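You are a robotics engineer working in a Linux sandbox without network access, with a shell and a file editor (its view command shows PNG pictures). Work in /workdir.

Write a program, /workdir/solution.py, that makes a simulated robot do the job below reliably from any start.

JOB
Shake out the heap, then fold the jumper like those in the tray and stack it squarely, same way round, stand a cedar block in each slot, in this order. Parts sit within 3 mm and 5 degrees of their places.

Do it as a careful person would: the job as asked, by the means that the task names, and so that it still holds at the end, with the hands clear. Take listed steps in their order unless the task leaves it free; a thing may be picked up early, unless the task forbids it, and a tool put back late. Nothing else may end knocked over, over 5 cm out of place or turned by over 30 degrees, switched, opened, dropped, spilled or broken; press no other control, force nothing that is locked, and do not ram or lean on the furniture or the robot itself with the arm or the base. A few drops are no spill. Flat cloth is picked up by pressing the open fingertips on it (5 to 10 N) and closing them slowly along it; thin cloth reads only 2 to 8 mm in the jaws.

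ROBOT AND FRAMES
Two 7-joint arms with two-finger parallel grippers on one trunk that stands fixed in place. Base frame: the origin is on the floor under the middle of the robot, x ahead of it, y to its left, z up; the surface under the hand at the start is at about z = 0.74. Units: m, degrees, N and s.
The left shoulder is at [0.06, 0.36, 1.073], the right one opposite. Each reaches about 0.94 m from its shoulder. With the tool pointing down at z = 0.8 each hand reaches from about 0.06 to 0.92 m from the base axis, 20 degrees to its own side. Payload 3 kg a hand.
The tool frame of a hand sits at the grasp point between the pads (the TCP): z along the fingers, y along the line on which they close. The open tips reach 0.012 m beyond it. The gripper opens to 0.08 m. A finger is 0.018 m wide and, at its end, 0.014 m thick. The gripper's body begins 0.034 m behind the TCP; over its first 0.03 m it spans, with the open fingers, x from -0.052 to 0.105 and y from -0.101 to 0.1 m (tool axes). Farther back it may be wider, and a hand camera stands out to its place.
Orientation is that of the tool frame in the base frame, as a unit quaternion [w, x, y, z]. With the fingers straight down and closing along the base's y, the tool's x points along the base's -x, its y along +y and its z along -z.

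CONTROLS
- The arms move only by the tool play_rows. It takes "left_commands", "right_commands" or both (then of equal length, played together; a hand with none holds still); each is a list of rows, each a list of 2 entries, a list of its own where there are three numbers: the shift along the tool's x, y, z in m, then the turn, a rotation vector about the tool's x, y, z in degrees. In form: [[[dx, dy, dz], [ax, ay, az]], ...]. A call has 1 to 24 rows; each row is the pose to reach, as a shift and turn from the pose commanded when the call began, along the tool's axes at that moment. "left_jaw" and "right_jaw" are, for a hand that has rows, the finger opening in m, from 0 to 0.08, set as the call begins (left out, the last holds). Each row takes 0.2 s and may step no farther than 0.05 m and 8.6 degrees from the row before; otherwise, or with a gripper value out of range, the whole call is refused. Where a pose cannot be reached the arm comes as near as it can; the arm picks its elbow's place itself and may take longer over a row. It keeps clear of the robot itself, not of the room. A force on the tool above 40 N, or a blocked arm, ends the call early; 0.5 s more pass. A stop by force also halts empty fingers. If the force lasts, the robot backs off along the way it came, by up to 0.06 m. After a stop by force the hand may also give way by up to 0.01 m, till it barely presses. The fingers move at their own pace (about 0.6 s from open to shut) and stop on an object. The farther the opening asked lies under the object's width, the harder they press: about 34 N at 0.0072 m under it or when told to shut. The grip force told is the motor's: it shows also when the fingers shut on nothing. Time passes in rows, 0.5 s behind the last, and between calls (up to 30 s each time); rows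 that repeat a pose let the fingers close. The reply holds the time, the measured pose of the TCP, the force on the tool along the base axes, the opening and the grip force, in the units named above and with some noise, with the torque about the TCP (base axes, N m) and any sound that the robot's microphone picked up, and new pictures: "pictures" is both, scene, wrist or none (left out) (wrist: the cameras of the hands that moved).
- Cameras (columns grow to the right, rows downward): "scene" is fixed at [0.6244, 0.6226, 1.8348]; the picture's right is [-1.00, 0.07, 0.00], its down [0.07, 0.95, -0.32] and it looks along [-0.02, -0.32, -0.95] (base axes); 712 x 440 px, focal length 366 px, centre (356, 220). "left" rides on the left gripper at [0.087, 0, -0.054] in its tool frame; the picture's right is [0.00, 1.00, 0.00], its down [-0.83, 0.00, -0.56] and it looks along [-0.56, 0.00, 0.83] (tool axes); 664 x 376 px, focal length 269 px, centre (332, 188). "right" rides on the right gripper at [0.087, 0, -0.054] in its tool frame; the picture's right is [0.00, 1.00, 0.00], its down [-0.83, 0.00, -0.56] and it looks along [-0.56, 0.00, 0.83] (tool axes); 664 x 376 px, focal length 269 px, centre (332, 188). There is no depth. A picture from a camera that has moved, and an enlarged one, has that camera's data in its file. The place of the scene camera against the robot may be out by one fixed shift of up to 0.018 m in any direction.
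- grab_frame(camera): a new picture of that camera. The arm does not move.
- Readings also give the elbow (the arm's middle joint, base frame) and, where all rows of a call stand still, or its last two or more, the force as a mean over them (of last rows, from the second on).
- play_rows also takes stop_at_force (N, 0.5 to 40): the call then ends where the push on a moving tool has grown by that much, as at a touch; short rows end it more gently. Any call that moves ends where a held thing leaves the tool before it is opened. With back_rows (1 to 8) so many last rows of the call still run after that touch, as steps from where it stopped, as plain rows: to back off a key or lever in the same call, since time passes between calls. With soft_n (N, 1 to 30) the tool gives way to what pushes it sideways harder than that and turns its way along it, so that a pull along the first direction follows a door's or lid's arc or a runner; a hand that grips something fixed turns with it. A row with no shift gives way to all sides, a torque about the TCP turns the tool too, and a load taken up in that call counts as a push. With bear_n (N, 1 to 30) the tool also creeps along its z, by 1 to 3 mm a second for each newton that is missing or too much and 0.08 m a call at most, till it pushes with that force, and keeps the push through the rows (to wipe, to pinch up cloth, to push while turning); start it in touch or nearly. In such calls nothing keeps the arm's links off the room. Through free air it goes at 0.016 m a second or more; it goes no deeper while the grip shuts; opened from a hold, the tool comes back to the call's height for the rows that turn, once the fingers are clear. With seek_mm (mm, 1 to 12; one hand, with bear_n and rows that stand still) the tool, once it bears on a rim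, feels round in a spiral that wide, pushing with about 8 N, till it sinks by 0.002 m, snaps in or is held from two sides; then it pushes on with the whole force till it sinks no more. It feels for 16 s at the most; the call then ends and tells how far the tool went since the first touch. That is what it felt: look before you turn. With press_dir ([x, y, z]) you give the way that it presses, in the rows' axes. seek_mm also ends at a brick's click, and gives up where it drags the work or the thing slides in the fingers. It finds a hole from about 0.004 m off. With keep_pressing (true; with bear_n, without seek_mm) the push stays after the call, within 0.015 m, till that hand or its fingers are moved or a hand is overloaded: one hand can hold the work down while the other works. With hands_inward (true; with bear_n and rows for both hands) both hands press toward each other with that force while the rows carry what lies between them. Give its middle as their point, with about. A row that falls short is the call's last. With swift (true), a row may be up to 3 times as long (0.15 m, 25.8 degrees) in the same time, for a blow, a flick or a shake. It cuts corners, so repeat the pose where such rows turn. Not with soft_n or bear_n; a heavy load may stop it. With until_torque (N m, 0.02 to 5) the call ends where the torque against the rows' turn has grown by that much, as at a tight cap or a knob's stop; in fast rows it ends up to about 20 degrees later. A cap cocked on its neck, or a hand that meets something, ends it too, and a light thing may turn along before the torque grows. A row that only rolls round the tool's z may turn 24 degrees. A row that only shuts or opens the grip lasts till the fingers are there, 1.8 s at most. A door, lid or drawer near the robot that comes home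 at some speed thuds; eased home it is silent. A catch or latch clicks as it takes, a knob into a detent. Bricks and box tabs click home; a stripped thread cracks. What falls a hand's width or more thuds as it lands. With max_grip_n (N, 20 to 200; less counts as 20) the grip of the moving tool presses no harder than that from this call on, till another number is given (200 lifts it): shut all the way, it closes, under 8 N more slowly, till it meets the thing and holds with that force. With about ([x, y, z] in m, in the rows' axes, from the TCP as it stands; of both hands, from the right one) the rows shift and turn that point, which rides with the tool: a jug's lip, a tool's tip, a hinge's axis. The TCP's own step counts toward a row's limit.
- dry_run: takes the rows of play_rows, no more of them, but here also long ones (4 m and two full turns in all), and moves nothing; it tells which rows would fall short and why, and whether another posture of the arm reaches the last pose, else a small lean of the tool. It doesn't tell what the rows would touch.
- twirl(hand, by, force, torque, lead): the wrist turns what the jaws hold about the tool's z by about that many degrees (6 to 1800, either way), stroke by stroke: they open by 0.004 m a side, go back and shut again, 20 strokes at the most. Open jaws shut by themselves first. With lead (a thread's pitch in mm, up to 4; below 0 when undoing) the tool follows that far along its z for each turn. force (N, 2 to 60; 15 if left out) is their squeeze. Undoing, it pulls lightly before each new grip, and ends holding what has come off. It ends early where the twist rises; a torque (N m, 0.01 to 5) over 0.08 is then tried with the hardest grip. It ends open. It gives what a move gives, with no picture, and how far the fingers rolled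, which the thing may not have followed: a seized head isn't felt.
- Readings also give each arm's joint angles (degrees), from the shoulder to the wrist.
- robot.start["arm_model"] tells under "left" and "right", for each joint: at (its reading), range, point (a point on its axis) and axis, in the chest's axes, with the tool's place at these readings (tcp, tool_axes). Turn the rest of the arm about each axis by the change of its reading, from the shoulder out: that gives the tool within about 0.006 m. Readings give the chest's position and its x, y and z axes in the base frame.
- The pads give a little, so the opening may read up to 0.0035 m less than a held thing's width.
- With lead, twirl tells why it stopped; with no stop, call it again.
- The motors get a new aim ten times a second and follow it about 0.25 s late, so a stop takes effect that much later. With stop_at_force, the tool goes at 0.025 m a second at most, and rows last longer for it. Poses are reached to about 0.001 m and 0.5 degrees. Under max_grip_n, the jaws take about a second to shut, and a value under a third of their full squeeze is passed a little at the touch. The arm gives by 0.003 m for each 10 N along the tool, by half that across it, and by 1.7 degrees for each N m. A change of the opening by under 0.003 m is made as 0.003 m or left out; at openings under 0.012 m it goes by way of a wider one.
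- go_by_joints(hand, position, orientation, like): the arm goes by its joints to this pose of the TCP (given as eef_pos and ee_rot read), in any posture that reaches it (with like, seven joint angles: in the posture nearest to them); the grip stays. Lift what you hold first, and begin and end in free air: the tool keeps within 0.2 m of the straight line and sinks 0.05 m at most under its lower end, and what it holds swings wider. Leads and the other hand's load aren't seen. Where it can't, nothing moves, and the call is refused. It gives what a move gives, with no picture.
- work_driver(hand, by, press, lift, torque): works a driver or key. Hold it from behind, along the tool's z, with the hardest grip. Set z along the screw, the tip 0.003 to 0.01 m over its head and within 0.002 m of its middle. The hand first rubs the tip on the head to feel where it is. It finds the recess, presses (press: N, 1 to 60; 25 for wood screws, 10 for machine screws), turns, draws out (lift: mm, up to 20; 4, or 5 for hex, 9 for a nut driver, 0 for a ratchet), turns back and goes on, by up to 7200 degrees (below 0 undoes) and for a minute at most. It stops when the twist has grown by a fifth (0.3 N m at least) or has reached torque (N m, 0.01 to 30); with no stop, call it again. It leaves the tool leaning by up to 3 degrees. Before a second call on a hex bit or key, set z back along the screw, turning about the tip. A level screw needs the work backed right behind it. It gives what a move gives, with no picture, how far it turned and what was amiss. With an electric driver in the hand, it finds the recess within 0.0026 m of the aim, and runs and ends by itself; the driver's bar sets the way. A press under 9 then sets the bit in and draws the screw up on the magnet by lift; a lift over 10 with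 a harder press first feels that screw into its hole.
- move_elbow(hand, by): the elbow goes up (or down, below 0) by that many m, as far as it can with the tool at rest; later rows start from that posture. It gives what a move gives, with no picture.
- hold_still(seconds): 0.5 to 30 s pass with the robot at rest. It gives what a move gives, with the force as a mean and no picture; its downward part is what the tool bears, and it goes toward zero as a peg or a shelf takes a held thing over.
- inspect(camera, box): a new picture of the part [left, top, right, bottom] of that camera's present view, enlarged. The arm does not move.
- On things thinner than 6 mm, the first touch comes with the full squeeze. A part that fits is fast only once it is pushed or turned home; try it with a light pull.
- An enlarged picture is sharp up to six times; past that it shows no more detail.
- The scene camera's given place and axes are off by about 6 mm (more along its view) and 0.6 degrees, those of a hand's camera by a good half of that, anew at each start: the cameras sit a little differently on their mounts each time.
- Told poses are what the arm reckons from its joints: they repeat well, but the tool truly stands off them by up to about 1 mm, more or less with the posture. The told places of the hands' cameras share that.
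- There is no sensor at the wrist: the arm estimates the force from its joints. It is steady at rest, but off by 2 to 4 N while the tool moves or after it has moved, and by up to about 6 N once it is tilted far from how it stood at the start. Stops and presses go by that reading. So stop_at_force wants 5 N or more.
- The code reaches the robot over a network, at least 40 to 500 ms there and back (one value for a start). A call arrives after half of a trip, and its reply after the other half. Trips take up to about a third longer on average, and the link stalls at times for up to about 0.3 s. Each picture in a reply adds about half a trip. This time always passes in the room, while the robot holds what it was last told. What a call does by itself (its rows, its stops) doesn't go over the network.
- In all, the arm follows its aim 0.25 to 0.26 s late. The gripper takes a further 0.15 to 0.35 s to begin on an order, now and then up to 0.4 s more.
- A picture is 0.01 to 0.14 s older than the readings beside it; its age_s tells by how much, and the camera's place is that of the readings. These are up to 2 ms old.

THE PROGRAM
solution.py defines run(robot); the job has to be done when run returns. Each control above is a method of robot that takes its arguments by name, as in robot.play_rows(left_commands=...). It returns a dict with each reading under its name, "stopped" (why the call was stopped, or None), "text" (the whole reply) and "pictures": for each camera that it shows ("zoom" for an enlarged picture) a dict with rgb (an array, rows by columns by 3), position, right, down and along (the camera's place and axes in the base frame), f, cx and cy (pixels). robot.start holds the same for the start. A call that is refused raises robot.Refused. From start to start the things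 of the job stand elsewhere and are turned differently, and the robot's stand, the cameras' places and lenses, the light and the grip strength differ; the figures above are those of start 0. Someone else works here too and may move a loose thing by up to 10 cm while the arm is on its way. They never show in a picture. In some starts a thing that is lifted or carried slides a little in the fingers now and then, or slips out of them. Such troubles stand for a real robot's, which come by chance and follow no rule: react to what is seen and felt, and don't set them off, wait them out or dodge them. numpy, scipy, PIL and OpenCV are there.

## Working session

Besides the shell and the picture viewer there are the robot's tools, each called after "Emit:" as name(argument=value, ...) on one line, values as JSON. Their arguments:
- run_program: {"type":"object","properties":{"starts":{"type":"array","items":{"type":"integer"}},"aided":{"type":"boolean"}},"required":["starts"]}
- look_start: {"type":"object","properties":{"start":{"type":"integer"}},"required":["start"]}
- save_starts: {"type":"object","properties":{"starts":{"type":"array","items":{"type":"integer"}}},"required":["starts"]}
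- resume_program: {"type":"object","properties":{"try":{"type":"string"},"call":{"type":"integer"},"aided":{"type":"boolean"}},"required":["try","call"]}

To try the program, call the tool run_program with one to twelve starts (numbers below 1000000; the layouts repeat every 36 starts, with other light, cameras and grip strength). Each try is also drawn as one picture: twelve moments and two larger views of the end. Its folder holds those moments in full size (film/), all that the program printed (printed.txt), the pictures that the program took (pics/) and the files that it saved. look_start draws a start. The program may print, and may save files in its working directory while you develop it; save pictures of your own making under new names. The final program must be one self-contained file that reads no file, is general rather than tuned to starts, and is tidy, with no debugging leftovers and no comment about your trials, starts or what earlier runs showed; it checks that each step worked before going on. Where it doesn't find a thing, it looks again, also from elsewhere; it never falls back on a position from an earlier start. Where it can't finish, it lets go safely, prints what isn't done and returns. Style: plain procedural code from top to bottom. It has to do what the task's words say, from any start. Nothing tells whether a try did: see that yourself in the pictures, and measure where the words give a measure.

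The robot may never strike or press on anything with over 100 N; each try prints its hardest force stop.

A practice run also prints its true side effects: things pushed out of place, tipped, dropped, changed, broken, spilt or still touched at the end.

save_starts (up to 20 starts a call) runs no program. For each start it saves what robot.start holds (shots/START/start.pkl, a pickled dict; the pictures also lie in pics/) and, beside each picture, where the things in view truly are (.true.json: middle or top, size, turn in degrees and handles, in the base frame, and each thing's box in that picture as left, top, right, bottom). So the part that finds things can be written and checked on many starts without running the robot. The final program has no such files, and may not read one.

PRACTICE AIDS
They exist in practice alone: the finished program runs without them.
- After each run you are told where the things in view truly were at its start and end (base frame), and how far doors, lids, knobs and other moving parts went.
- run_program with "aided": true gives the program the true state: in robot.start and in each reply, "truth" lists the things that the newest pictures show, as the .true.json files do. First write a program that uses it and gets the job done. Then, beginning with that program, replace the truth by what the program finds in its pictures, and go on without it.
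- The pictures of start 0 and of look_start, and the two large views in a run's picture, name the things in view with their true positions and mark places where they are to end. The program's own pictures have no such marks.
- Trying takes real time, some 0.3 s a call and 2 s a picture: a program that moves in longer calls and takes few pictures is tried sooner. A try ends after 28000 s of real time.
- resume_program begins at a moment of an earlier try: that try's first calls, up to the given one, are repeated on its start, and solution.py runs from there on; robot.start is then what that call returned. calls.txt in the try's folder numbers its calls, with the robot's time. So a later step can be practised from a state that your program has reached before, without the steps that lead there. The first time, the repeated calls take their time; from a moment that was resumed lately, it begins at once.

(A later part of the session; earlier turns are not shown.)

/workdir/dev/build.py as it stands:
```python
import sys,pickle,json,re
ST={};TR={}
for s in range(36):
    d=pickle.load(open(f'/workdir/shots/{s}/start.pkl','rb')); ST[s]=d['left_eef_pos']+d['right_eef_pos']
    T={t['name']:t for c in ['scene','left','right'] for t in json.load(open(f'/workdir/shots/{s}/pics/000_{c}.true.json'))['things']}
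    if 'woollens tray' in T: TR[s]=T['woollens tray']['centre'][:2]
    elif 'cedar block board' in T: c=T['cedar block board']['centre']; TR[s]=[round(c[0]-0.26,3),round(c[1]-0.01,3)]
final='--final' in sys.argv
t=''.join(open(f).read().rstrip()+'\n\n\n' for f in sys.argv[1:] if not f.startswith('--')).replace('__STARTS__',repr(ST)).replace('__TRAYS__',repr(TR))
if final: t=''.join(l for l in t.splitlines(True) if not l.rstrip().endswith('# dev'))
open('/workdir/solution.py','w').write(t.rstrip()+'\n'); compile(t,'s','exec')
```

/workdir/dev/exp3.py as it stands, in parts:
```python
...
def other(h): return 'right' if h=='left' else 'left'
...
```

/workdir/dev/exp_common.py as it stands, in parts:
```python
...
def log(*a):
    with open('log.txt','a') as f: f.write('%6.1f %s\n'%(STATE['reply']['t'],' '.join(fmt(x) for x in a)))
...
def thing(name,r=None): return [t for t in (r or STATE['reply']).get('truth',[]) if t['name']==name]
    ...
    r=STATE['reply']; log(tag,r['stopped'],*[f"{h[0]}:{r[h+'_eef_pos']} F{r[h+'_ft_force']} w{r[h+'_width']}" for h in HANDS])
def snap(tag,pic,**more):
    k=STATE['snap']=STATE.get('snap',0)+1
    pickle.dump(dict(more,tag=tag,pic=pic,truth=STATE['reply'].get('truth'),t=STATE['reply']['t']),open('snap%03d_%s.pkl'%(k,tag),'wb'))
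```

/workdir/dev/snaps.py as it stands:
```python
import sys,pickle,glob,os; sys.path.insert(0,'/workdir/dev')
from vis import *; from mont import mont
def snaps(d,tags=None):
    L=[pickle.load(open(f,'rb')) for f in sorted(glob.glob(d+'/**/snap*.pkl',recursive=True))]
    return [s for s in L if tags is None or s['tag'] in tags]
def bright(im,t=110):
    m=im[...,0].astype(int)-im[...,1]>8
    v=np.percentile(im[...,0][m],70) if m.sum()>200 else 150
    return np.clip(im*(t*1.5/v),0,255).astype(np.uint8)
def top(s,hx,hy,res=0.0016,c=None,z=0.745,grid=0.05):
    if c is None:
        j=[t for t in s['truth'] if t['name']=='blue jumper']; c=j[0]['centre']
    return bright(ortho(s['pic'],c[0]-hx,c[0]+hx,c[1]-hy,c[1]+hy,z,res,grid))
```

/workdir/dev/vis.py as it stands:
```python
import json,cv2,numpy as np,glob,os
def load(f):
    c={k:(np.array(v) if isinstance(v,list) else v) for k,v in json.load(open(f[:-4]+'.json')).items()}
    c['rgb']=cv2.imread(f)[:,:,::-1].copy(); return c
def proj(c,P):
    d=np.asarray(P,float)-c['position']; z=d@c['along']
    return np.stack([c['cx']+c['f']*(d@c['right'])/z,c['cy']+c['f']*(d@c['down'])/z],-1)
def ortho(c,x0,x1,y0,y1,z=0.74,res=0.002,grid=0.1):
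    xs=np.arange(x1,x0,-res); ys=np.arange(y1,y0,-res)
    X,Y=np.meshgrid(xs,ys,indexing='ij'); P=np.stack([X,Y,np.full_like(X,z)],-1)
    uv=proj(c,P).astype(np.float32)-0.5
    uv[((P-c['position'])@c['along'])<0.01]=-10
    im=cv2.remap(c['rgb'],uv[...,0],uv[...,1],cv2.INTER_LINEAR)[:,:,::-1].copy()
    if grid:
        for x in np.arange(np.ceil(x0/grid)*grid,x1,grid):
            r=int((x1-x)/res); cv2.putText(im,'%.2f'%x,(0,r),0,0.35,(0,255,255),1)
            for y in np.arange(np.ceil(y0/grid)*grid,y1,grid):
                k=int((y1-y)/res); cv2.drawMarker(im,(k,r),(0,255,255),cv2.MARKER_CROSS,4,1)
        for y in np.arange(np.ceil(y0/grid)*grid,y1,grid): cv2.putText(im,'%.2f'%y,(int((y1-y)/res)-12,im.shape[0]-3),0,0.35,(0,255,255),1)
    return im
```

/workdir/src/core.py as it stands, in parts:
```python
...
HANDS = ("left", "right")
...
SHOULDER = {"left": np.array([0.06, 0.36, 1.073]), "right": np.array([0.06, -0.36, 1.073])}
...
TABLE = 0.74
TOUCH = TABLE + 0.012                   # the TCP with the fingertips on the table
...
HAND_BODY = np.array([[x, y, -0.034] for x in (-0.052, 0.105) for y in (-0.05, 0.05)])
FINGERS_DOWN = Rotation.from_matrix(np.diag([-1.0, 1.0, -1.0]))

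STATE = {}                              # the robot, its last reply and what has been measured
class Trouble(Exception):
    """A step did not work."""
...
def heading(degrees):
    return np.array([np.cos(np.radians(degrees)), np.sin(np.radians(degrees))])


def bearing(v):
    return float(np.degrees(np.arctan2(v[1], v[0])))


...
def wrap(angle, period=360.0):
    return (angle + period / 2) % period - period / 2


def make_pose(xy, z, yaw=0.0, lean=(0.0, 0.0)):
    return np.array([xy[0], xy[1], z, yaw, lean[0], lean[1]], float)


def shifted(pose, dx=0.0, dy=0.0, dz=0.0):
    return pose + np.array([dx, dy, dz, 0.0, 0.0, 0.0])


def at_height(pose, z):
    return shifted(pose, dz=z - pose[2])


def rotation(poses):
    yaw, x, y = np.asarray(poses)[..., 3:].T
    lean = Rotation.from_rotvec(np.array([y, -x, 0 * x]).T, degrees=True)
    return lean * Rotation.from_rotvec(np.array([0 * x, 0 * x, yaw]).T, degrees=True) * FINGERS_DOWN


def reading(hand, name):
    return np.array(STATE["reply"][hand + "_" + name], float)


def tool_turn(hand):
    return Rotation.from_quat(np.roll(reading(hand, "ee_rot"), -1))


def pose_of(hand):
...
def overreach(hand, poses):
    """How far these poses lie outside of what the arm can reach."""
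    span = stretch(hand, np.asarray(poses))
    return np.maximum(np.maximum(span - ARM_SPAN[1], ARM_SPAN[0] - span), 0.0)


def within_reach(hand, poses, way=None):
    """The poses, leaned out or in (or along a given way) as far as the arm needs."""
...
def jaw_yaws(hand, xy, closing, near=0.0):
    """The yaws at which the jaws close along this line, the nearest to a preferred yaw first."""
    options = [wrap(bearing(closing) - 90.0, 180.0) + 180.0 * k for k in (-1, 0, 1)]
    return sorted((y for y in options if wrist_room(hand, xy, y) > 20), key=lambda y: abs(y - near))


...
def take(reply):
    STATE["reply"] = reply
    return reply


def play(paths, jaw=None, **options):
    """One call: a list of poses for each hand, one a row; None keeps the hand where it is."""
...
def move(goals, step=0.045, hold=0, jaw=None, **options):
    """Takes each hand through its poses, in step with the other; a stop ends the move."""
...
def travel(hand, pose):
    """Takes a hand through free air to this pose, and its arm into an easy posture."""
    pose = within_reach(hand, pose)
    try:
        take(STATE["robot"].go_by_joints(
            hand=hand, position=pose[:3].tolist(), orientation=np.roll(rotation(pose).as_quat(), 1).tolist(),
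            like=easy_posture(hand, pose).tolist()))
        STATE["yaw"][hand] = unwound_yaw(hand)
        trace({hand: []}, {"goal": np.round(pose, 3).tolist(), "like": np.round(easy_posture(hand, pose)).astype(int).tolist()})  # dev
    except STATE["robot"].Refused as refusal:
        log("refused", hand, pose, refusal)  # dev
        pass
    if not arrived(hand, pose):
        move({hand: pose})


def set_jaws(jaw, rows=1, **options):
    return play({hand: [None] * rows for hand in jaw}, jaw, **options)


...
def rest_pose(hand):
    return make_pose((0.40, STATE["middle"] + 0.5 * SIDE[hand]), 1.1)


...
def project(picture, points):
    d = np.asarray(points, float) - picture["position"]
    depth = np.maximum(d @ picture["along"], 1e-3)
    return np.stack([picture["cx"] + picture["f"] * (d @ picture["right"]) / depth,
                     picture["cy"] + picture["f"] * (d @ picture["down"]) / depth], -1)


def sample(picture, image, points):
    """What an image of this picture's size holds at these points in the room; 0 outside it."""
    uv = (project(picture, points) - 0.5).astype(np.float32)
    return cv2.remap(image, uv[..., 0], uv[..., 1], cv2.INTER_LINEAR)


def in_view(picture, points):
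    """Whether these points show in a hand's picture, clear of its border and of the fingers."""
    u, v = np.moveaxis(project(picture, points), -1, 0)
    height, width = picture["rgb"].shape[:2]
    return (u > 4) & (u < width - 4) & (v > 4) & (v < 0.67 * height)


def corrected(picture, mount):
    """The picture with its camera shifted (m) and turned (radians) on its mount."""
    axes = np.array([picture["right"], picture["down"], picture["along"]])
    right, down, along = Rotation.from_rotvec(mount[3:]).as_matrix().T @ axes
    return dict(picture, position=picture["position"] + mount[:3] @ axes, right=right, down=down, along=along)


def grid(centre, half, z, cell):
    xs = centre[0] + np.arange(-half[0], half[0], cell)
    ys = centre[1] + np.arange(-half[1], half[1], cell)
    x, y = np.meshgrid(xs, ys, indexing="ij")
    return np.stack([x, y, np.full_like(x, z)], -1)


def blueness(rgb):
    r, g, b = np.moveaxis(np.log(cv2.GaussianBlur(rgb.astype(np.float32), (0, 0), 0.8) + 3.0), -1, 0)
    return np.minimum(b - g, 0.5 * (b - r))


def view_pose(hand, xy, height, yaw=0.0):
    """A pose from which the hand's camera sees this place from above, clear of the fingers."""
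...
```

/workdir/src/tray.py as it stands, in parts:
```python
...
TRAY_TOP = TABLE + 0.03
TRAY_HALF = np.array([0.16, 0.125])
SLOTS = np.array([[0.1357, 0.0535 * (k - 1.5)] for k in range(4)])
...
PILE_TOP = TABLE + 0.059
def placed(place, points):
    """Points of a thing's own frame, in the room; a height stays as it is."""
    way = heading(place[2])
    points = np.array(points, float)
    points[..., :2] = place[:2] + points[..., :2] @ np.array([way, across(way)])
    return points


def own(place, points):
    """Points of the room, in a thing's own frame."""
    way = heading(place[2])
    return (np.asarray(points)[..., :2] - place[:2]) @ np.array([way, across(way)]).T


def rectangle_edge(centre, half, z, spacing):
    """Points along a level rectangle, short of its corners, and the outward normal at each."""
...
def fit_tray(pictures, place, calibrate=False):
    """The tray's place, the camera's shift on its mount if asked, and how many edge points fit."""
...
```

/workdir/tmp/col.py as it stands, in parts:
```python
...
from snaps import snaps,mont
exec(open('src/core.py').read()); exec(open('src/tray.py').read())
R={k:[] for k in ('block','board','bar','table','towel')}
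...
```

View /workdir/view/a.png

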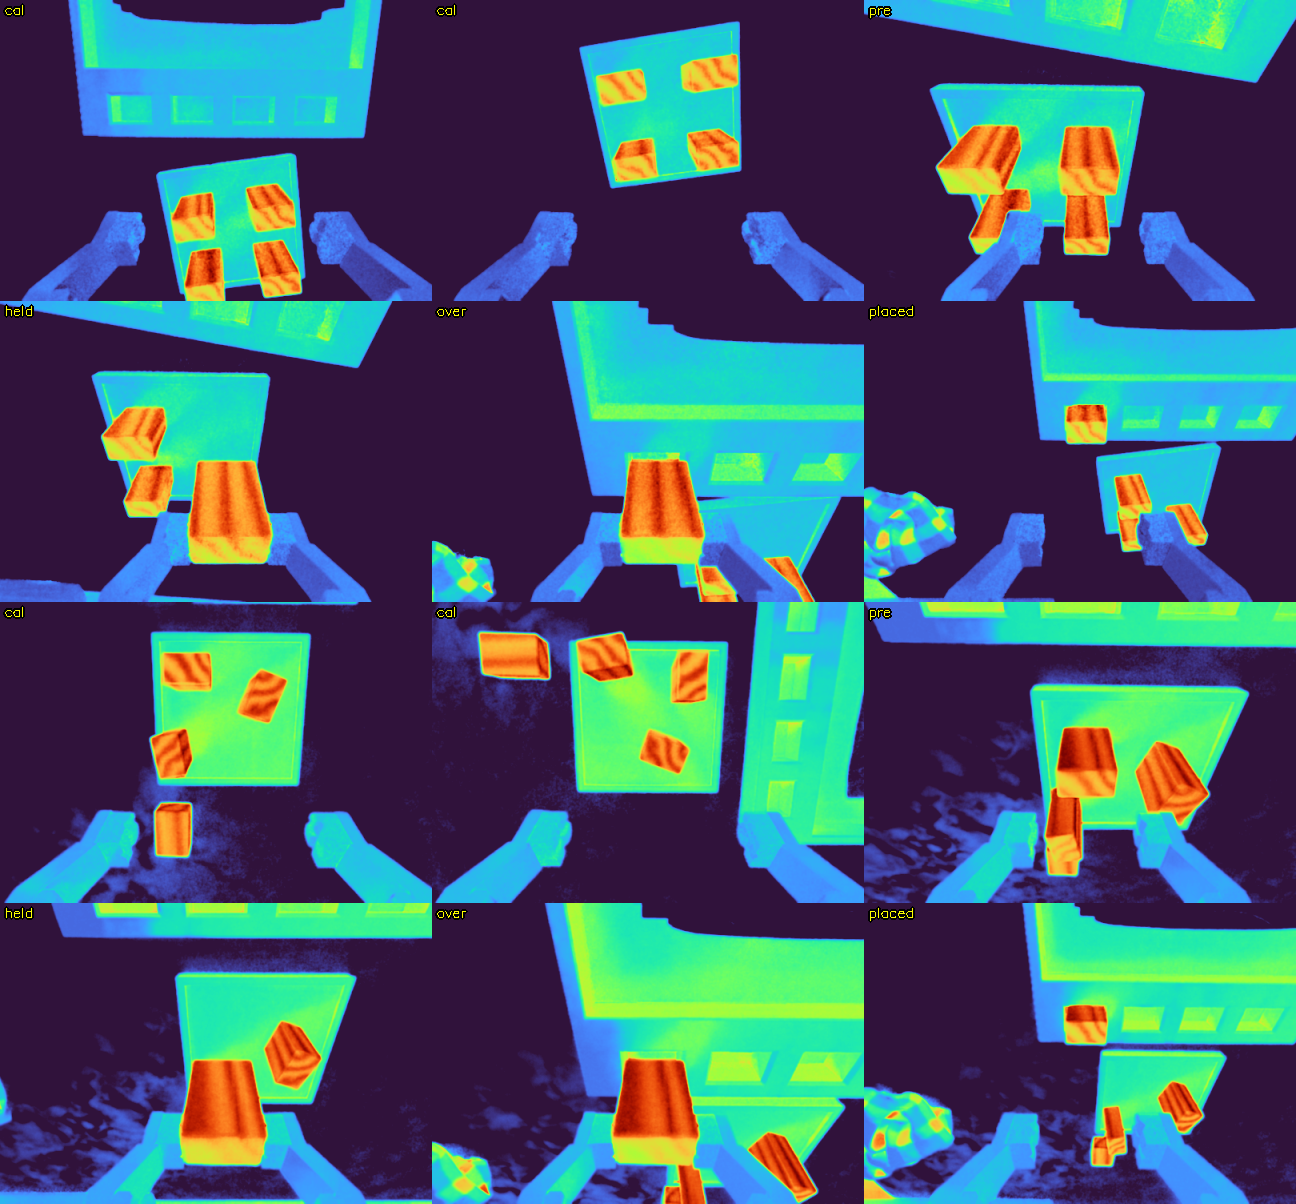

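```bash
cd /workdir; cat > tmp/c1.py <<'E'
import sys,pickle,json; sys.path.insert(0,'/workdir/dev')
from vis import *
def box(t):
    a=np.radians(t['yaw']); R=np.array([[np.cos(a),-np.sin(a),0],[np.sin(a),np.cos(a),0],[0,0,1]])
    return np.array(t['centre'])+(np.array([[x,y,z] for x in(-.5,.5) for y in(-.5,.5) for z in(-.5,.5)])*t['size'])@R.T
def m(c,P):
    M=np.zeros(c['rgb'].shape[:2],np.uint8); cv2.fillConvexPoly(M,cv2.convexHull(proj(c,P).astype(np.int32)),1); return M
D=[]
for s in range(36):
  for cam in ('left','right'):
    f=f'shots/{s}/pics/000_{cam}.png'; c=load(f); T=json.load(open(f[:-4]+'.true.json'))['things']
    B=[t for t in T if t['name']=='cedar block' and t['tilt']<5]; W=[t for t in T if t['name'] in('cedar block board','woollens tray')]
    if len(B)<3: continue
    L=np.log(cv2.GaussianBlur(c['rgb'].astype(np.float32),(0,0),0.8)+6); rg=L[...,0]-L[...,1]; gb=L[...,1]-L[...,2]
    mb=sum(m(c,box(t)) for t in B).clip(0,1).astype(np.uint8); mw=sum(m(c,box(t)) for t in W).clip(0,1).astype(np.uint8)
    b=(cv2.erode(mb,np.ones((7,7)))>0)&(rg>0.2); w=(cv2.erode(mw,np.ones((7,7)))>0)&(cv2.dilate(mb,np.ones((13,13)))==0)&(gb>0.15)
    if b.sum()<100 or w.sum()<100: continue
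    D.append((s,cam,rg[b],gb[b],rg[w],gb[w]))
print(len(D))
for k in (0,0.3,0.5,0.7):
    A=np.array([[*np.percentile(d[2]-k*d[3],[3,50]),*np.percentile(d[4]-k*d[5],[50,97])] for d in D])
    print(k,'block p3',np.round(np.percentile(A[:,0],[0,10,50,100]),2),'med',np.round(np.percentile(A[:,1],[0,50,100]),2),'wood med',np.round(np.percentile(A[:,2],[0,50,100]),2),'p97',np.round(np.percentile(A[:,3],[0,50,90,100]),2),'gap',np.round(np.percentile(A[:,0]-A[:,3],[0,10,50]),2),'rel',np.round(np.percentile(A[:,0]-A[:,2],[0,10,50]),2),np.round(np.percentile(A[:,3]-A[:,2],[50,90,100]),2))
E
python3 tmp/c1.py
```

```text
Traceback (most recent call last):
  File "/workdir/tmp/c1.py", line 15, in <module>
    mb=sum(m(c,box(t)) for t in B).clip(0,1).astype(np.uint8); mw=sum(m(c,box(t)) for t in W).clip(0,1).astype(np.uint8)
                                                                  ^^^^^^^^^^^^^^^^^^^^^^^^^^^^^^^^
AttributeError: 'int' object has no attribute 'clip'
```

```bash
cd /workdir; sed -i 's/if len(B)<3: continue/if len(B)<3 or not W: continue/' tmp/c1.py; python3 tmp/c1.py
```

```text
62
0 block p3 [0.2  0.25 0.32 0.48] med [0.42 0.49 0.58] wood med [0.07 0.14 0.23] p97 [0.12 0.24 0.3  0.33] gap [-0.13  0.    0.08] rel [0.01 0.11 0.2 ] [0.11 0.13 0.15]
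0.3 block p3 [0.12 0.16 0.22 0.36] med [0.3  0.36 0.42] wood med [-0.02  0.04  0.11] p97 [-0.    0.1   0.14  0.16] gap [-0.01  0.05  0.13] rel [0.06 0.11 0.19] [0.06 0.08 0.12]
0.5 block p3 [0.04 0.1  0.15 0.26] med [0.2  0.27 0.32] wood med [-0.11 -0.02  0.04] p97 [-0.06  0.02  0.05  0.07] gap [0.03 0.06 0.14] rel [0.07 0.11 0.18] [0.04 0.06 0.09]
0.7 block p3 [-0.03  0.02  0.08  0.16] med [0.1  0.18 0.23] wood med [-0.2  -0.08 -0.03] p97 [-0.12 -0.04 -0.01  0.01] gap [0.04 0.06 0.13] rel [0.07 0.11 0.17] [0.04 0.06 0.12]
```

```bash
cd /workdir; python3 - <<'E'
import re
t=open('src/core.py').read()
t=t.replace('''    uv = (project(picture, points) - 0.5).astype(np.float32)
    return cv2.remap(image, uv[..., 0], uv[..., 1], cv2.INTER_LINEAR)
''','''    u, v = np.moveaxis(project(picture, points) - 0.5, -1, 0)
    return ndimage.map_coordinates(image, [v, u], order=1, output=float)
''')
t=t.replace('''def blueness(rgb):
    r, g, b = np.moveaxis(np.log(cv2.GaussianBlur(rgb.astype(np.float32), (0, 0), 0.8) + 3.0), -1, 0)
    return np.minimum(b - g, 0.5 * (b - r))
''','''def log_colours(picture):
    return np.moveaxis(np.log(cv2.GaussianBlur(picture["rgb"].astype(np.float32), (0, 0), 0.8) + 4.0), -1, 0)


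def is_blue(picture):
    r, g, b = log_colours(picture)
    return np.minimum(b - g, 0.5 * (b - r)) > 0.07


def is_green(picture):
    r, g, b = log_colours(picture)
    return (g - r > 0.03) & (g - b > 0.0)


def is_cedar(picture):
    r, g, b = log_colours(picture)
    return (r - 1.5 * g + 0.5 * b > 0.11) & (r - g > 0.2)
''')
t=t.replace('''    except STATE["robot"].Refused as refusal:
        log("refused", hand, pose, refusal)  # dev
        pass
''','''    except STATE["robot"].Refused:
        log("refused", hand, pose)  # dev
        pass
''')
t=t.rstrip()+'''


def picture_of(hand):
    """The hand's picture at this moment."""
    if hand not in STATE["reply"].get("pictures", {}):
        take(STATE["robot"].grab_frame(camera=hand))
    return corrected(STATE["reply"]["pictures"][hand], STATE["mount"][hand])


def look(hand, xy, height, yaw=0.0):
    """A picture of this place from above."""
    pose = view_pose(hand, xy, height, yaw)
    above = at_height(pose_of(hand), max(pose_of(hand)[2], min(pose[2], 0.92)))
    move({hand: [above, pose]}, hold=1, jaw={hand: 0.08}, pictures="wrist")
    snap(picture_of(hand))  # dev
    return picture_of(hand)
'''
open('src/core.py','w').write(t)
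t=open('dev/exp_common.py').read()
t=t[:t.index('def snap(')]+'''def snap(pic,tag=None,**more):
    import sys
    f=sys._getframe(1)
    while tag is None:
        if f.f_code.co_name not in ('look','<listcomp>','<dictcomp>'): tag=f.f_code.co_name
        f=f.f_back
    k=STATE['snap']=STATE.get('snap',0)+1
    pickle.dump(dict(more,tag=tag,pic=pic,truth=STATE['reply'].get('truth'),t=STATE['reply']['t'],tray=STATE.get('tray'),poses={h:pose_of(h) for h in HANDS}),open('snap%03d_%s.pkl'%(k,tag),'wb'))
'''
open('dev/exp_common.py','w').write(t)
E
cat > src/blockvision.py <<'E'
# ---------------------------------------------------------------- finding the cedar blocks
# A block is its place, the height of its middle, and its size along its own axes.

STANDING = np.array([0.022, 0.034, 0.05])
BLOCK_SIZES = (STANDING, np.array([0.05, 0.034, 0.022]), np.array([0.05, 0.022, 0.034]))
CUBE = np.array([[x, y, z] for x in (-0.5, 0.5) for y in (-0.5, 0.5) for z in (-0.5, 0.5)])
BOARD = TABLE + 0.008                   # the floor of the board and of the slots


def with_cedar(picture):
    """The picture with, for each pixel, its distance outside the cedar's outline; below 0 inside."""
    mask = cv2.morphologyEx(is_cedar(picture).astype(np.uint8), cv2.MORPH_CLOSE, np.ones((3, 3)))
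    distance = ndimage.distance_transform_edt(1 - mask) - ndimage.distance_transform_edt(mask)
    return dict(picture, cedar=ndimage.gaussian_filter(distance - 0.5 + mask, 1.0))


def outline(picture, corners):
    """Points of a box's outline in this picture, as weights of its corners."""
    pixels = project(picture, corners)
    hull = cv2.convexHull(pixels.astype(np.float32), returnPoints=False).ravel()
    weights = []
    for a, b in zip(hull, np.roll(hull, 1)):
        count = min(int(np.linalg.norm(pixels[a] - pixels[b]) / 4), 20)
        weights += [np.eye(8)[a] * s + np.eye(8)[b] * (1 - s) for s in np.linspace(0, 1, count + 2)[1:-1]]
    weights = np.reshape(weights, (-1, 8))
    seen = project(picture, weights @ corners)
    return weights[((seen > 2) & (seen < np.array(picture["cedar"].shape[::-1]) - 2)).all(1)]


def fit_box(pictures, corners_at, guess, spread):
    """The values that lay a box's outline on the cedar's, and the share of it that fits."""
    def misfit(steps):
        corners = corners_at(guess + steps * spread)
        return np.concatenate([sample(picture, picture["cedar"], weights @ corners)
                               for picture, weights in zip(pictures, outlines)] + [steps])

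    steps = np.zeros(len(guess))
    for tolerance in (4.0, 1.5, 0.7):
        outlines = [outline(picture, corners_at(guess + steps * spread)) for picture in pictures]
        steps = least_squares(misfit, steps, loss="cauchy", f_scale=tolerance, max_nfev=10).x
    errors = misfit(steps)[:-len(guess)]
    return guess + steps * spread, float((abs(errors) < 1.3).sum() / max(len(errors), 20))


def block_corners(values, size):
    return placed(values, CUBE * (size - 0.0008) + [0.0, 0.0, values[3]])


def fit_block(pictures, place, z, size):
    values, share = fit_box(pictures, lambda v: block_corners(v, size), np.r_[place, z], [0.01, 0.01, 30.0, 0.002])
    return {"place": values[:3], "z": values[3], "size": size, "share": share}


def blocks_in(pictures, centre, half):
    """The blocks that these pictures show in this part of the table."""
    points = grid(centre, half, TABLE + 0.018, 0.002)
    seen = np.array([in_view(picture, points) for picture in pictures])
    red = np.array([sample(picture, picture["cedar"], points) < 0 for picture in pictures])
    left = seen.any(0) & (red | ~seen).all(0)
    blocks = []
    for _ in range(8):
        depth = ndimage.distance_transform_edt(left) * 0.002
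        if depth.max() < 0.007:
            break
        spot = points[np.unravel_index(np.argmax(ndimage.gaussian_filter(depth, 3)), depth.shape)][:2]
        block = max((fit_block(pictures, np.r_[spot, turn], BOARD - 0.002 + size[2] / 2, size)
                     for size in BLOCK_SIZES for turn in (0.0, 60.0, 120.0)), key=lambda b: b["share"])
        left &= np.linalg.norm(points[..., :2] - spot, axis=-1) > 0.014
        if block["share"] > 0.5:
            left &= (abs(own(block["place"], points)) > block["size"][:2] / 2 + 0.006).any(-1)
            if all(np.linalg.norm(block["place"][:2] - b["place"][:2]) > 0.018 for b in blocks):
                blocks.append(block)
    return blocks


def held_corners(hand, hold):
    """A held block's corners; a hold is its middle in the tool's axes and its pitch between the pads."""
    corners = Rotation.from_rotvec([0.0, hold[3], 0.0], degrees=True).apply(CUBE * (STANDING - 0.0008))
    return reading(hand, "eef_pos") + tool_turn(hand).apply(hold[:3] + corners)
E
cat > tmp/b1.py <<'E'
import sys,time; sys.path.insert(0,'/workdir/dev')
from snaps import *
exec(''.join(open(f'/workdir/src/{f}.py').read()+'\n' for f in ('core','tray','blockvision')))
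for st in (4,9):
    S=snaps(f'/workdir/runs/006_start{st}'); tr=[t for t in S[0]['truth'] if t['name']=='woollens tray'][0]['centre']
    place,mount,n=fit_tray([S[k]['pic'] for k in (0,2,4)],np.r_[tr[:2],0.0]+[0.004,0.003,1],True); print(st,tr,place,n)
    B={tuple(t['centre']):t for s in S[:9] for t in s['truth'] if t['name']=='cedar block'}
    for t in B.values(): print('  true',t['centre'],t['yaw'],t['tilt'])
    for ks in ((5,6,7),(6,7),(0,),(0,7)):
        t0=time.time(); P=[with_cedar(corrected(S[k]['pic'],mount)) for k in ks]
        bl=blocks_in(P,placed(place,(0.26,0)),(0.2,0.25)); print(ks,'%.1fs'%(time.time()-t0))
        for b in bl: print('    ',np.round(b['place'],4),round(b['z'],4),b['size'],round(b['share'],2))
E
python3 tmp/b1.py
```

```text
4 [0.482, -0.41, 0.755] [ 0.48225634 -0.41118699  0.00995405] 418
  true [0.705, -0.368, 0.773] -81.0 0
  true [0.768, -0.359, 0.773] -81.0 0
  true [0.715, -0.436, 0.773] -81.0 0
  true [0.778, -0.426, 0.773] -81.0 0
(5, 6, 7) 0.9s
     [ 0.7681 -0.3599  8.6978] 0.7727 [0.022 0.034 0.05 ] 1.0
     [ 0.778  -0.4271  9.1239] 0.7735 [0.022 0.034 0.05 ] 0.97
     [ 0.7049 -0.3697  8.9638] 0.7744 [0.022 0.034 0.05 ] 0.97
     [ 0.7151 -0.4364  8.3052] 0.7747 [0.022 0.034 0.05 ] 0.99
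(6, 7) 0.7s
     [ 0.7681 -0.3597  8.7621] 0.7726 [0.022 0.034 0.05 ] 1.0
     [ 0.7782 -0.4272  9.0708] 0.773 [0.022 0.034 0.05 ] 1.0
     [ 0.7049 -0.3695  8.9271] 0.7743 [0.022 0.034 0.05 ] 0.99
     [ 0.715  -0.4364  8.2568] 0.7741 [0.022 0.034 0.05 ] 1.0
(0,) 0.4s
     [ 0.7698 -0.3597  8.8584] 0.771 [0.022 0.034 0.05 ] 0.9
     [ 0.7798 -0.4274 10.622 ] 0.7712 [0.022 0.034 0.05 ] 0.9
     [ 0.7055 -0.3693  8.3203] 0.7711 [0.022 0.034 0.05 ] 0.85
     [  0.7409  -0.4421 100.3432] 0.6673 [0.05  0.034 0.022] 1.0
(0, 7) 0.6s
     [ 0.7679 -0.3602  9.4686] 0.7742 [0.022 0.034 0.05 ] 1.0
     [ 0.7779 -0.427   8.9822] 0.7741 [0.022 0.034 0.05 ] 1.0
     [ 0.7049 -0.3695  9.1601] 0.7743 [0.022 0.034 0.05 ] 1.0
     [ 0.715  -0.4364  8.0057] 0.774 [0.022 0.034 0.05 ] 1.0
9 [0.432, -0.36, 0.755] [ 0.43325024 -0.35882722 -0.3713496 ] 429
  true [0.724, -0.399, 0.773] -170.0 0
  true [0.679, -0.327, 0.773] 159.0 0
  true [0.66, -0.384, 0.773] -90.0 0
  true [0.811, -0.406, 0.751] -91.0 90
(5, 6, 7) 0.8s
     [ 0.8123 -0.4071 -1.7441] 0.7496 [0.05  0.034 0.022] 1.0
     [  0.7239  -0.3979 -80.5397] 0.7754 [0.022 0.034 0.05 ] 0.99
     [ 0.6616 -0.3828 -0.4411] 0.777 [0.022 0.034 0.05 ] 1.0
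     [ 0.6806 -0.328  68.7202] 0.7789 [0.022 0.034 0.05 ] 1.0
(6, 7) 0.6s
     [ 0.8126 -0.4072 -1.7242] 0.7493 [0.05  0.034 0.022] 1.0
     [  0.7239  -0.398  -80.3762] 0.7751 [0.022 0.034 0.05 ] 0.99
     [ 0.6614 -0.3829 -0.2125] 0.7767 [0.022 0.034 0.05 ] 1.0
     [ 0.6805 -0.3281 68.7705] 0.7795 [0.022 0.034 0.05 ] 1.0
(0,) 0.4s
     [ 0.6751 -0.3857 91.0936] 0.7117 [0.05  0.034 0.022] 0.8
     [ 0.6803 -0.3272 65.6982] 0.7716 [0.022 0.034 0.05 ] 0.95
     [  0.7248  -0.4001 102.0741] 0.7714 [0.022 0.034 0.05 ] 0.95
(0, 7) 0.7s
     [ 0.8127 -0.4073 -1.7124] 0.7491 [0.05  0.034 0.022] 1.0
     [  0.724   -0.3981 -80.288 ] 0.7751 [0.022 0.034 0.05 ] 0.95
     [ 0.6804 -0.3278 68.782 ] 0.7784 [0.022 0.034 0.05 ] 0.97
     [ 0.6613 -0.3831 -0.5582] 0.776 [0.022 0.034 0.05 ] 0.91
```

```bash
cd /workdir; python3 - <<'E'
import json,numpy as np
exec(open('src/core.py').read())
L={}
for s in range(36):
    T={t['name']:t for c in ['scene','left','right'] for t in json.load(open(f'/workdir/shots/{s}/pics/000_{c}.true.json'))['things']}
    if 'woollens tray' in T: p=T['woollens tray']['centre'][:2]
    elif 'cedar block board' in T: c=T['cedar block board']['centre']; p=[round(c[0]-0.26,2),round(c[1]-0.01,2)]
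    else: p=None
    print(s,p,'heap',T.get('blue jumper',{}).get('centre'),end=' ')
    if p:
        for dx in (0.07,-0.11):
            q=within_reach('left',make_pose((p[0]+dx,p[1]+0.07),0.83,-90,(0,-15))); print(np.round(q[4:]),round(float(overreach('left',q)),3),end=' ')
    print()
E
```

```text
0 [0.432, -0.06] heap [0.727, 0.697, 0.767] [  0. -15.] 0.0 [  0. -15.] 0.0 
1 [0.482, -0.41] heap [0.815, 0.338, 0.766] [  7. -25.] 0.0 [  0. -15.] 0.0 
2 [0.432, -0.46] heap [0.747, 0.297, 0.766] [ 10. -31.] 0.0 [  0. -15.] 0.0 
3 [0.432, -0.36] heap [0.766, 0.387, 0.766] [  0. -15.] 0.0 [  0. -15.] 0.0 
4 [0.482, -0.41] heap [0.776, 0.318, 0.766] [  7. -25.] 0.0 [  0. -15.] 0.0 
5 [0.432, -0.36] heap [0.746, 0.373, 0.766] [  0. -15.] 0.0 [  0. -15.] 0.0 
6 [0.432, -0.46] heap [0.741, 0.3, 0.766] [ 10. -31.] 0.0 [  0. -15.] 0.0 
7 [0.482, -0.41] heap [0.8, 0.309, 0.766] [  7. -25.] 0.0 [  0. -15.] 0.0 
8 [0.432, -0.46] heap [0.811, 0.274, 0.766] [ 10. -31.] 0.0 [  0. -15.] 0.0 
9 [0.432, -0.36] heap [0.706, 0.379, 0.766] [  0. -15.] 0.0 [  0. -15.] 0.0 
10 [0.432, -0.36] heap [0.74, 0.416, 0.766] [  0. -15.] 0.0 [  0. -15.] 0.0 
11 None heap [0.809, 0.288, 0.766] 
12 [0.432, -0.31] heap [0.765, 0.439, 0.766] [  0. -15.] 0.0 [  0. -15.] 0.0 
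13 [0.532, -0.36] heap [0.782, 0.411, 0.766] [  6. -22.] 0.0 [  0. -15.] 0.0 
14 [0.432, -0.46] heap [0.699, 0.28, 0.766] [ 10. -31.] 0.0 [  0. -15.] 0.0 
15 [0.432, -0.26] heap [0.781, 0.499, 0.766] [  0. -15.] 0.0 [  0. -15.] 0.0 
16 [0.432, -0.46] heap [0.778, 0.293, 0.766] [ 10. -31.] 0.0 [  0. -15.] 0.0 
17 [0.482, -0.31] heap [0.83, 0.41, 0.766] [  0. -15.] 0.0 [  0. -15.] 0.0 
18 [0.432, -0.56] heap [0.769, 0.168, 0.766] [ 18. -50.] 0.066 [ 11. -50.] 0.0 
19 [0.482, -0.31] heap [0.789, 0.419, 0.766] [  0. -15.] 0.0 [  0. -15.] 0.0 
20 [0.382, -0.46] heap [0.728, 0.232, 0.766] [  3. -21.] 0.0 [  0. -15.] 0.0 
21 [0.382, -0.71] heap [0.683, 0.062, 0.766] [ 14. -52.] 0.179 [  8. -52.] 0.129 
22 None heap [0.829, 0.337, 0.767] 
23 [0.482, -0.36] heap [0.834, 0.387, 0.766] [  0. -15.] 0.0 [  0. -15.] 0.0 
24 [0.482, -0.31] heap [0.755, 0.438, 0.766] [  0. -15.] 0.0 [  0. -15.] 0.0 
25 [0.432, -0.31] heap [0.734, 0.403, 0.766] [  0. -15.] 0.0 [  0. -15.] 0.0 
26 [0.432, -0.26] heap [0.706, 0.459, 0.766] [  0. -15.] 0.0 [  0. -15.] 0.0 
27 [0.482, -0.41] heap [0.746, 0.379, 0.766] [  7. -25.] 0.0 [  0. -15.] 0.0 
28 [0.382, -0.51] heap [0.689, 0.27, 0.766] [ 17. -49.] 0.002 [  0. -15.] 0.0 
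29 [0.432, -0.36] heap [0.819, 0.412, 0.767] [  0. -15.] 0.0 [  0. -15.] 0.0 
30 [0.432, -0.56] heap [0.781, 0.185, 0.766] [ 18. -50.] 0.066 [ 11. -50.] 0.0 
31 [0.432, -0.41] heap [0.739, 0.347, 0.767] [  1. -16.] 0.0 [  0. -15.] 0.0 
32 [0.432, -0.31] heap [0.714, 0.443, 0.766] [  0. -15.] 0.0 [  0. -15.] 0.0 
33 [0.432, -0.26] heap [0.696, 0.497, 0.766] [  0. -15.] 0.0 [  0. -15.] 0.0 
34 [0.432, -0.16] heap [0.794, 0.602, 0.766] [  0. -15.] 0.0 [  0. -15.] 0.0 
35 [0.482, -0.41] heap [0.793, 0.321, 0.766] [  7. -25.] 0.0 [  0. -15.] 0.0 
```

```bash
cd /workdir; python3 - <<'E'
t=open('src/core.py').read()
t=t.replace('ndimage.map_coordinates(image, [v, u], order=1, output=float)','ndimage.map_coordinates(np.asarray(image, np.float32), [v, u], order=1, output=float)')
open('src/core.py','w').write(t)
E
cat > src/survey.py <<'E'
def blue_patches(picture, centre, half, z):
    """The blue patches at this height, the largest first: their points and the share of table around."""
    points = grid(centre, half, z, CELL)
    labels, count = ndimage.label(ndimage.binary_opening(sample(picture, is_blue(picture), points) > 0.5))
    green = sample(picture, is_green(picture), points)
    sizes = np.bincount(labels.ravel())[1:] * CELL ** 2
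    patches = []
    for k in np.argsort(-sizes)[:(sizes > 0.003).sum()]:
        gap = ndimage.distance_transform_edt(labels != k + 1) * CELL
        patches.append((points[labels == k + 1][:, :2], green[(gap > 0.008) & (gap < 0.018)].mean()))
    return patches


def box_around(points, turn=0.0):
    """The place and the size of the smallest rectangle round the points, turned near the given turn."""
    angle = cv2.minAreaRect((1000 * points).astype(np.float32))[2]
    place = np.array([0.0, 0.0, turn + wrap(angle - turn, 90.0)])
    low, high = np.percentile(own(place, points), [0.2, 99.8], axis=0)
    return np.r_[placed(place, (low + high) / 2), place[2]], high - low + CELL


def pile_in(picture, centre, half):
    """The place of a blue square that lies on wood, or None."""
    for points, green in blue_patches(picture, centre, half, PILE_TOP - 0.008):
        place, size = box_around(points)
        if green < 0.4 and (abs(size - 0.2) < 0.05).all() and len(points) * CELL ** 2 > 0.7 * size.prod():
            return place
    return None


def find_tray():
    """Finds the tray by its pile, and by the tray's edges how the right camera sits on its mount."""
    for spot in ((0.45, -0.36), (0.45, -0.05), (0.45, -0.65), (0.55, 0.2)):
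        pile = pile_in(look("right", spot, 0.55), spot, (0.3, 0.5))
        if pile is None:
            continue
        pictures = [look("right", pile[:2] + [0.02, 0.0], 0.45)]
        pile = pile_in(pictures[0], pile, (0.25, 0.25))
        if pile is None:
            continue
        tray, _, support = fit_tray(pictures, np.r_[placed(pile, (0.025, 0.0)), pile[2]])
        if support > 60:
            pictures += [look("right", placed(tray, (0.135, 0.0)), 0.22, yaw) for yaw in (-70.0, 90.0)]
            STATE["tray"], STATE["mount"]["right"], _ = fit_tray(pictures, tray, calibrate=True)
            log("tray", tray, support, STATE["tray"], STATE["mount"]["right"], _)  # dev
            return
    raise Trouble("the tray is not to be seen")


def check_tray():
    """Looks at the tray again; gives the picture and the place of the pile in it."""
    for height in (0.42, 0.55):
        picture = look("right", STATE["tray"][:2], height)
        pile = pile_in(picture, STATE["tray"], (0.3, 0.3))
        guesses = [STATE["tray"]] + ([] if pile is None else [np.r_[placed(pile, (0.025, 0.0)), pile[2]]])
        tray, _, support = max((fit_tray([picture], guess) for guess in guesses), key=lambda fit: fit[2])
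        log("check tray", tray, support, pile)  # dev
        if support > 60:
            STATE["tray"] = tray
            return picture, pile
    raise Trouble("the tray is no longer to be seen")


def slide_tray(goal):
    """Slides the tray sideways to a place, with the open fingers against its wall."""
    for _ in range(4):
        tray = STATE["tray"]
        shift = goal[:2] - tray[:2]
        if abs(own(tray, goal[:2])[1]) < 0.012 and abs(wrap(goal[2] - tray[2])) < 6:
            return
        side = -np.sign(own(tray, goal[:2])[1])
        start, end = (make_pose(placed(place, (0.0, side * (TRAY_HALF[1] + gap))), TABLE + 0.022, place[2] + 90 * side,
                                heading(place[2] - 90 * side) * 25) for place, gap in ((tray, 0.03), (goal, 0.012)))
        end[0] = start[0] + np.clip(end[0] - start[0], -0.2 * abs(shift[1]), 0.2 * abs(shift[1]))
        travel("right", at_height(start, 0.95))
        move({"right": at_height(start, TABLE + 0.06)}, jaw={"right": 0.08})
        if not move({"right": start}, stop_at_force=10)["stopped"]:
            move({"right": end}, step=0.012, hold=1)
            STATE["tray"] = np.r_[end[:2] - placed([0, 0, goal[2]], (0.0, side * (TRAY_HALF[1] + 0.012))), goal[2]]
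        back = shifted(pose_of("right"), dy=0.02 * side)
        move({"right": [back, at_height(back, 0.95)]})
        check_tray()
    raise Trouble("the tray does not slide to its place")
E
python3 - <<'E'
t=open('/workdir/src/core.py').read()
t=t.replace('''FINGERS_DOWN =''','''CELL = 0.002                            # the mesh of a map of the table
FINGERS_DOWN =''')
open('/workdir/src/core.py','w').write(t)
t=open('/workdir/src/blockvision.py').read()
t=t.replace('TABLE + 0.018, 0.002)','TABLE + 0.018, CELL)').replace('distance_transform_edt(left) * 0.002','distance_transform_edt(left) * CELL')
t=t.replace('''        if block["share"] > 0.5:''','''        if block["share"] > 0.5 and TABLE - 0.01 < block["z"] - block["size"][2] / 2 < TRAY_TOP + 0.015:''')
t=t[:t.index('def held_corners')].rstrip()+'\n'
open('/workdir/src/blockvision.py','w').write(t)
E
cat > src/blocks.py <<'E'
# ---------------------------------------------------------------- standing the blocks
# A hold is a block's middle in the tool's axes and its pitch between the pads.

def slot_place(k):
    return np.r_[placed(STATE["tray"], SLOTS[k]), STATE["tray"][2]]


def free_place():
    """A bare spot beside the tray, turned so that the hand can lie over it."""
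    xy = np.array([0.48, max(STATE["tray"][1] + 0.32, -0.1)])
    return np.r_[xy, bearing(xy - SHOULDER["right"][:2]) + 90.0]


def empty_slots():
    """Looks at the slots and tells in which of them no block stands."""
    picture = with_cedar(look("right", placed(STATE["tray"], (0.125, 0.0)), 0.22, STATE["tray"][2] + 150))
    tray, _, support = fit_tray([picture], STATE["tray"])
    if support < 40:
        check_tray()
        picture = with_cedar(look("right", placed(STATE["tray"], (0.125, 0.0)), 0.22, STATE["tray"][2] + 90))
        tray = fit_tray([picture], STATE["tray"])[0]
    STATE["tray"] = tray
    fits = [fit_block([picture], slot_place(k), BOARD + 0.025, STANDING) for k in range(4)]
    log("slots", tray, support, [(round(f["share"], 2), np.round(own(slot_place(k), f["place"][:2]), 4), round(f["z"], 4)) for k, f in enumerate(fits)])  # dev
    return [k for k, fit in enumerate(fits) if fit["share"] < 0.45 or fit["z"] > BOARD + 0.04
            or np.linalg.norm(fit["place"][:2] - slot_place(k)[:2]) > 0.005]


def find_blocks(spots):
    """The loose blocks at the first of these spots that has any."""
    for spot in spots:
        pictures = [with_cedar(look("right", spot[:2] + [dx, 0.0], 0.33, 90.0)) for dx in (-0.09, 0.05)]
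        blocks = [block for block in blocks_in(pictures, spot, (0.22, 0.15)) if block["z"] > BOARD + 0.035
                  or min(np.linalg.norm(block["place"][:2] - slot_place(k)[:2]) for k in range(4)) > 0.008]
        log("blocks", blocks)  # dev
        if blocks:
            return blocks
    raise Trouble("no more blocks are to be seen")


def clearance(pose, opening, points):
    """How far these points keep from the open fingers and from the gripper's body."""
    x, y, z = rotation(pose).inv().apply(points - pose[:3]).T
    fingers = np.max([abs(x) - 0.009, abs(abs(y) - opening / 2 - 0.008) - 0.008, z - 0.012], axis=0)
    body = np.max([abs(x - 0.0265) - 0.0785, abs(y) - 0.1, z + 0.034], axis=0)
    return min(fingers.min(), body.min() + 0.002)


def top_edge(place, size, z):
    return placed(place, rectangle_edge(np.zeros(2), size[:2] / 2, z, 0.004)[0])


def best_grip(blocks, empty):
    """The block that is best taken next, the pose for it, and its width between the pads."""
    fixed = [top_edge(slot_place(k), STANDING, BOARD + 0.05) for k in range(4) if k not in empty]
    fixed += [top_edge(STATE["tray"], 2 * TRAY_HALF, TRAY_TOP), top_edge(STATE["pile"], np.full(2, 0.2), 0.83)]
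    choices = []
    for block in blocks:
        points = np.concatenate(fixed + [top_edge(b["place"], b["size"], b["z"] + b["size"][2] / 2)
                                         for b in blocks if b is not block])
        xy, turn, size = block["place"][:2], block["place"][2], block["size"]
        sides = [(size[1], turn + 90, 0.0 if size is STANDING else 0.006)]
        sides += [(size[0], turn, 0.009)] if size is STANDING else []
        for width, closing, handicap in sides:
            for yaw in jaw_yaws("right", xy, heading(closing)):
                for depth in (0.005, -0.002):
                    pose = within_reach("right", make_pose(xy, block["z"] + size[2] / 2 - depth, yaw))
                    room = min(clearance(pose, width + 0.012, points), 0.005)
                    score = room - handicap + 0.3 * depth - 5e-6 * abs(yaw - 150) - 2e-4 * np.linalg.norm(pose[4:])
                    choices.append((score, block, pose, width))
    return max(choices, key=lambda choice: choice[0])[1:]


def grip_block(pose, width):
    """Comes down on a block from just above it, shuts on it and lifts it."""
    move({"right": shifted(pose, dz=0.022)}, jaw={"right": width + 0.012})
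    if move({"right": pose}, stop_at_force=8)["stopped"] and pose_of("right")[2] > pose[2] + 0.005:
        raise Trouble("a finger met something beside the block")
    set_jaws({"right": 0.0}, max_grip_n=35)
    move({"right": at_height(pose, 0.875)}, step=0.03)
    if abs(reading("right", "width") + 0.001 - width) > 0.005:
        raise Trouble("the block is not between the pads")


def pick_block(block, pose, width):
    """Checks from close by that the block is still there and picks it up; gives the hold."""
    move({"right": [at_height(pose, 0.9), shifted(pose, dz=0.045)]}, hold=1, jaw={"right": 0.06}, pictures="wrist")
    snap(picture_of("right"))  # dev
    seen = fit_block([with_cedar(picture_of("right"))], block["place"], block["z"], block["size"])
    log("pick", block, seen, pose, width)  # dev
    if seen["share"] < 0.4 or np.linalg.norm(seen["place"][:2] - block["place"][:2]) > 0.006:
        raise Trouble("the block is no longer where it stood")
    grip_block(pose, width)
    offset = rotation(pose).inv().apply(np.r_[block["place"][:2], block["z"]] - pose[:3])
    return np.r_[offset[0], 0.0, offset[2], pose[4:] @ heading(pose[3])]


def held_corners(hold):
    corners = Rotation.from_rotvec([0.0, hold[3], 0.0], degrees=True).apply(CUBE * (STANDING - 0.0008))
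    return reading("right", "eef_pos") + tool_turn("right").apply(hold[:3] + corners)


def measure_hold(hold):
    """Where the block sits between the pads now."""
    picture = with_cedar(picture_of("right"))
    snap(picture_of("right"))  # dev
    fits = [fit_box([picture], held_corners, hold + [0.0, 0.0, dz, pitch], np.array([0.003, 0.001, 0.003, 3.0]))
            for dz, pitch in ((0.0, 0.0), (0.006, 0.0), (0.003, 12.0), (0.003, -12.0))]
    hold, share = max(fits, key=lambda fit: round(fit[1], 1))
    log("hold", hold, share, reading("right", "width"))  # dev
    if reading("right", "width") < 0.028 or share < 0.4:
        raise Trouble("the block has slipped out of the fingers")
    return hold


def upright_pose(place, floor, hold):
    """The pose at which the held block stands upright at a place."""
    pose = make_pose(place, floor + STANDING[2] / 2, place[2], heading(place[2]) * hold[3])
    pose[:3] -= rotation(pose).apply(hold[:3])
    return pose


def release_block():
    """Opens just enough to be free of the block and rises."""
    set_jaws({"right": min(reading("right", "width") + 0.009, 0.08)})
    move({"right": [shifted(pose_of("right"), dz=0.025), at_height(pose_of("right"), 0.9)]}, step=0.025)


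def set_aside(pitch=0.0):
    """Sets what the hand holds down on the bare table."""
    place = free_place()
    pose = make_pose(place, 0.88, place[2], heading(place[2]) * pitch)
    move({"right": [at_height(pose_of("right"), 0.92), at_height(pose, 0.92), at_height(pose, 0.81)]})
    move({"right": at_height(pose, TOUCH + 0.002)}, stop_at_force=7)
    release_block()


def stand_up():
    """Takes the block that lies at the free place near one end and tips it onto the other."""
    place = free_place()
    way = heading(place[2])
    pose = make_pose(place[:2] - 0.014 * way, TABLE + 0.016, place[2], 19 * way)
    width = reading("right", "width") - 0.008
    move({"right": shifted(pose, dz=0.07)}, jaw={"right": width + 0.012})
    grip_block(pose, width)
    tipped = make_pose(place, 0.88, place[2], -62 * way)
    move({"right": [tipped, at_height(tipped, 0.805)]})
    move({"right": at_height(tipped, TABLE + 0.037)}, stop_at_force=7)
    set_jaws({"right": 0.06})
    back = shifted(pose_of("right"), *(0.04 * way), 0.025)
    move({"right": [back, at_height(back, 0.9), make_pose(back, 0.93, place[2])]})


def insert_block(k, hold):
    """Puts the held block into a slot, by the picture of both; tells whether it went home."""
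    for _ in range(3):
        hover = upright_pose(slot_place(k) + [0, 0, 180], TRAY_TOP + 0.012, hold)
        move({"right": [at_height(hover, 0.875), hover]}, hold=1, pictures="wrist")
        hold = measure_hold(hold)
        if abs(hold[3]) > 16:
            return False
        tray, _, support = fit_tray([picture_of("right")], STATE["tray"])
        log("hover", tray, support)  # dev
        if support > 30:
            STATE["tray"] = tray
        home = upright_pose(slot_place(k) + [0, 0, 180], BOARD, hold)
        move({"right": shifted(home, dz=0.027)}, hold=1)
        move({"right": shifted(home, dz=-0.001)}, stop_at_force=8)
        if pose_of("right")[2] > home[2] + 0.004 and reading("right", "width") > 0.028:
            play({"right": [None] * 3}, bear_n=8, seek_mm=3)
            log("seek", STATE["reply"]["text"][:200])  # dev
        log("in", pose_of("right") - home)  # dev
        if pose_of("right")[2] < home[2] + 0.008:
            release_block()
            return True
        move({"right": at_height(pose_of("right"), hover[2] + 0.01)})
    return False


def stand_blocks():
    """Stands a cedar block in each slot."""
    travel("right", view_pose("right", STATE["tray"], 0.3, 90.0))
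    board = placed(STATE["home"], (0.27, 0.0))
    spots = [board, board + [0.0, 0.2], board - [0.0, 0.2], free_place()[:2], STATE["tray"][:2]]
    empty, blocks, aside = empty_slots(), [], False
    for _ in range(14):
        blocks = blocks or find_blocks([free_place()[:2]] * aside + spots)
        block, pose, width = best_grip(blocks, empty)
        blocks = [other for other in blocks if other is not block]
        try:
            hold = pick_block(block, pose, width)
            aside = block["size"] is not STANDING or width < 0.03 or not insert_block(empty[0], hold)
            if aside:
                set_aside()
                blocks = []
            if block["size"] is not STANDING:
                stand_up()
        except Trouble as trouble:
            log("trouble", trouble)  # dev
            blocks, aside = [], reading("right", "width") > 0.015 and reading("right", "grip_force") > 10
            if aside:
                set_aside()
            move({"right": at_height(pose_of("right"), 0.92)})
        empty = empty if aside else empty_slots()
        if not empty:
            return
    raise Trouble("%d slots are still empty" % len(empty))
E
cat > dev/exp6.py <<'E'
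def run(robot):
    STATE.update(robot=robot,reply=robot.start,yaw={'left':0.0,'right':0.0},mount={h:np.zeros(6) for h in HANDS}); t0=time.time()
    try:
        find_tray(); STATE['home']=STATE['tray'].copy(); x0,y0=STATE['tray'][:2]
        STATE['middle']=float(np.clip(0,y0+0.44,y0+0.52))
        pic=look('left',(x0+0.3,y0+0.74),0.45); look('left',(x0+0.3,y0+0.68),0.25); travel('left',rest_pose('left'))
        if y0<-0.44: slide_tray(np.r_[x0,-0.41,0.0])
        STATE['pile']=check_tray()[1]; log('pile',STATE['pile'],thing('folded jumper'))
        stand_blocks()
        slide_tray(STATE['home'])
        travel('right',rest_pose('right'))
    except Exception:
        import traceback; print(traceback.format_exc()[-700:])
    print('t',STATE['reply']['t'],'real',int(time.time()-t0))
E
cat > dev/b.sh <<'E'
#!/bin/bash
cd /workdir; python3 dev/build.py src/core.py src/tray.py src/survey.py "$@"
E
chmod +x dev/b.sh; dev/b.sh src/blockvision.py src/blocks.py dev/exp_common.py dev/exp6.py; python3 -m pyflakes solution.py 2>&1 | head; python3 - <<'E'
import pickle
d=pickle.load(open('/workdir/shots/3/start.pkl','rb')); print(list(d.keys())); print(d['pictures'].keys(), d['pictures']['left'].keys())
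E
```

```text
python3.13: No module named pyflakes
['stopped', 'text', 't', 'left_eef_pos', 'left_ee_rot', 'left_ft_force', 'left_moment', 'left_width', 'left_grip_force', 'left_joint angles', 'left_elbow', 'right_eef_pos', 'right_ee_rot', 'right_ft_force', 'right_moment', 'right_width', 'right_grip_force', 'right_joint angles', 'right_elbow', 'chest position', 'chest axes', 'pictures', 'arm_model']
dict_keys(['scene', 'right', 'left']) dict_keys(['position', 'right', 'down', 'along', 'f', 'cx', 'cy', 'age_s', 'rgb'])
```

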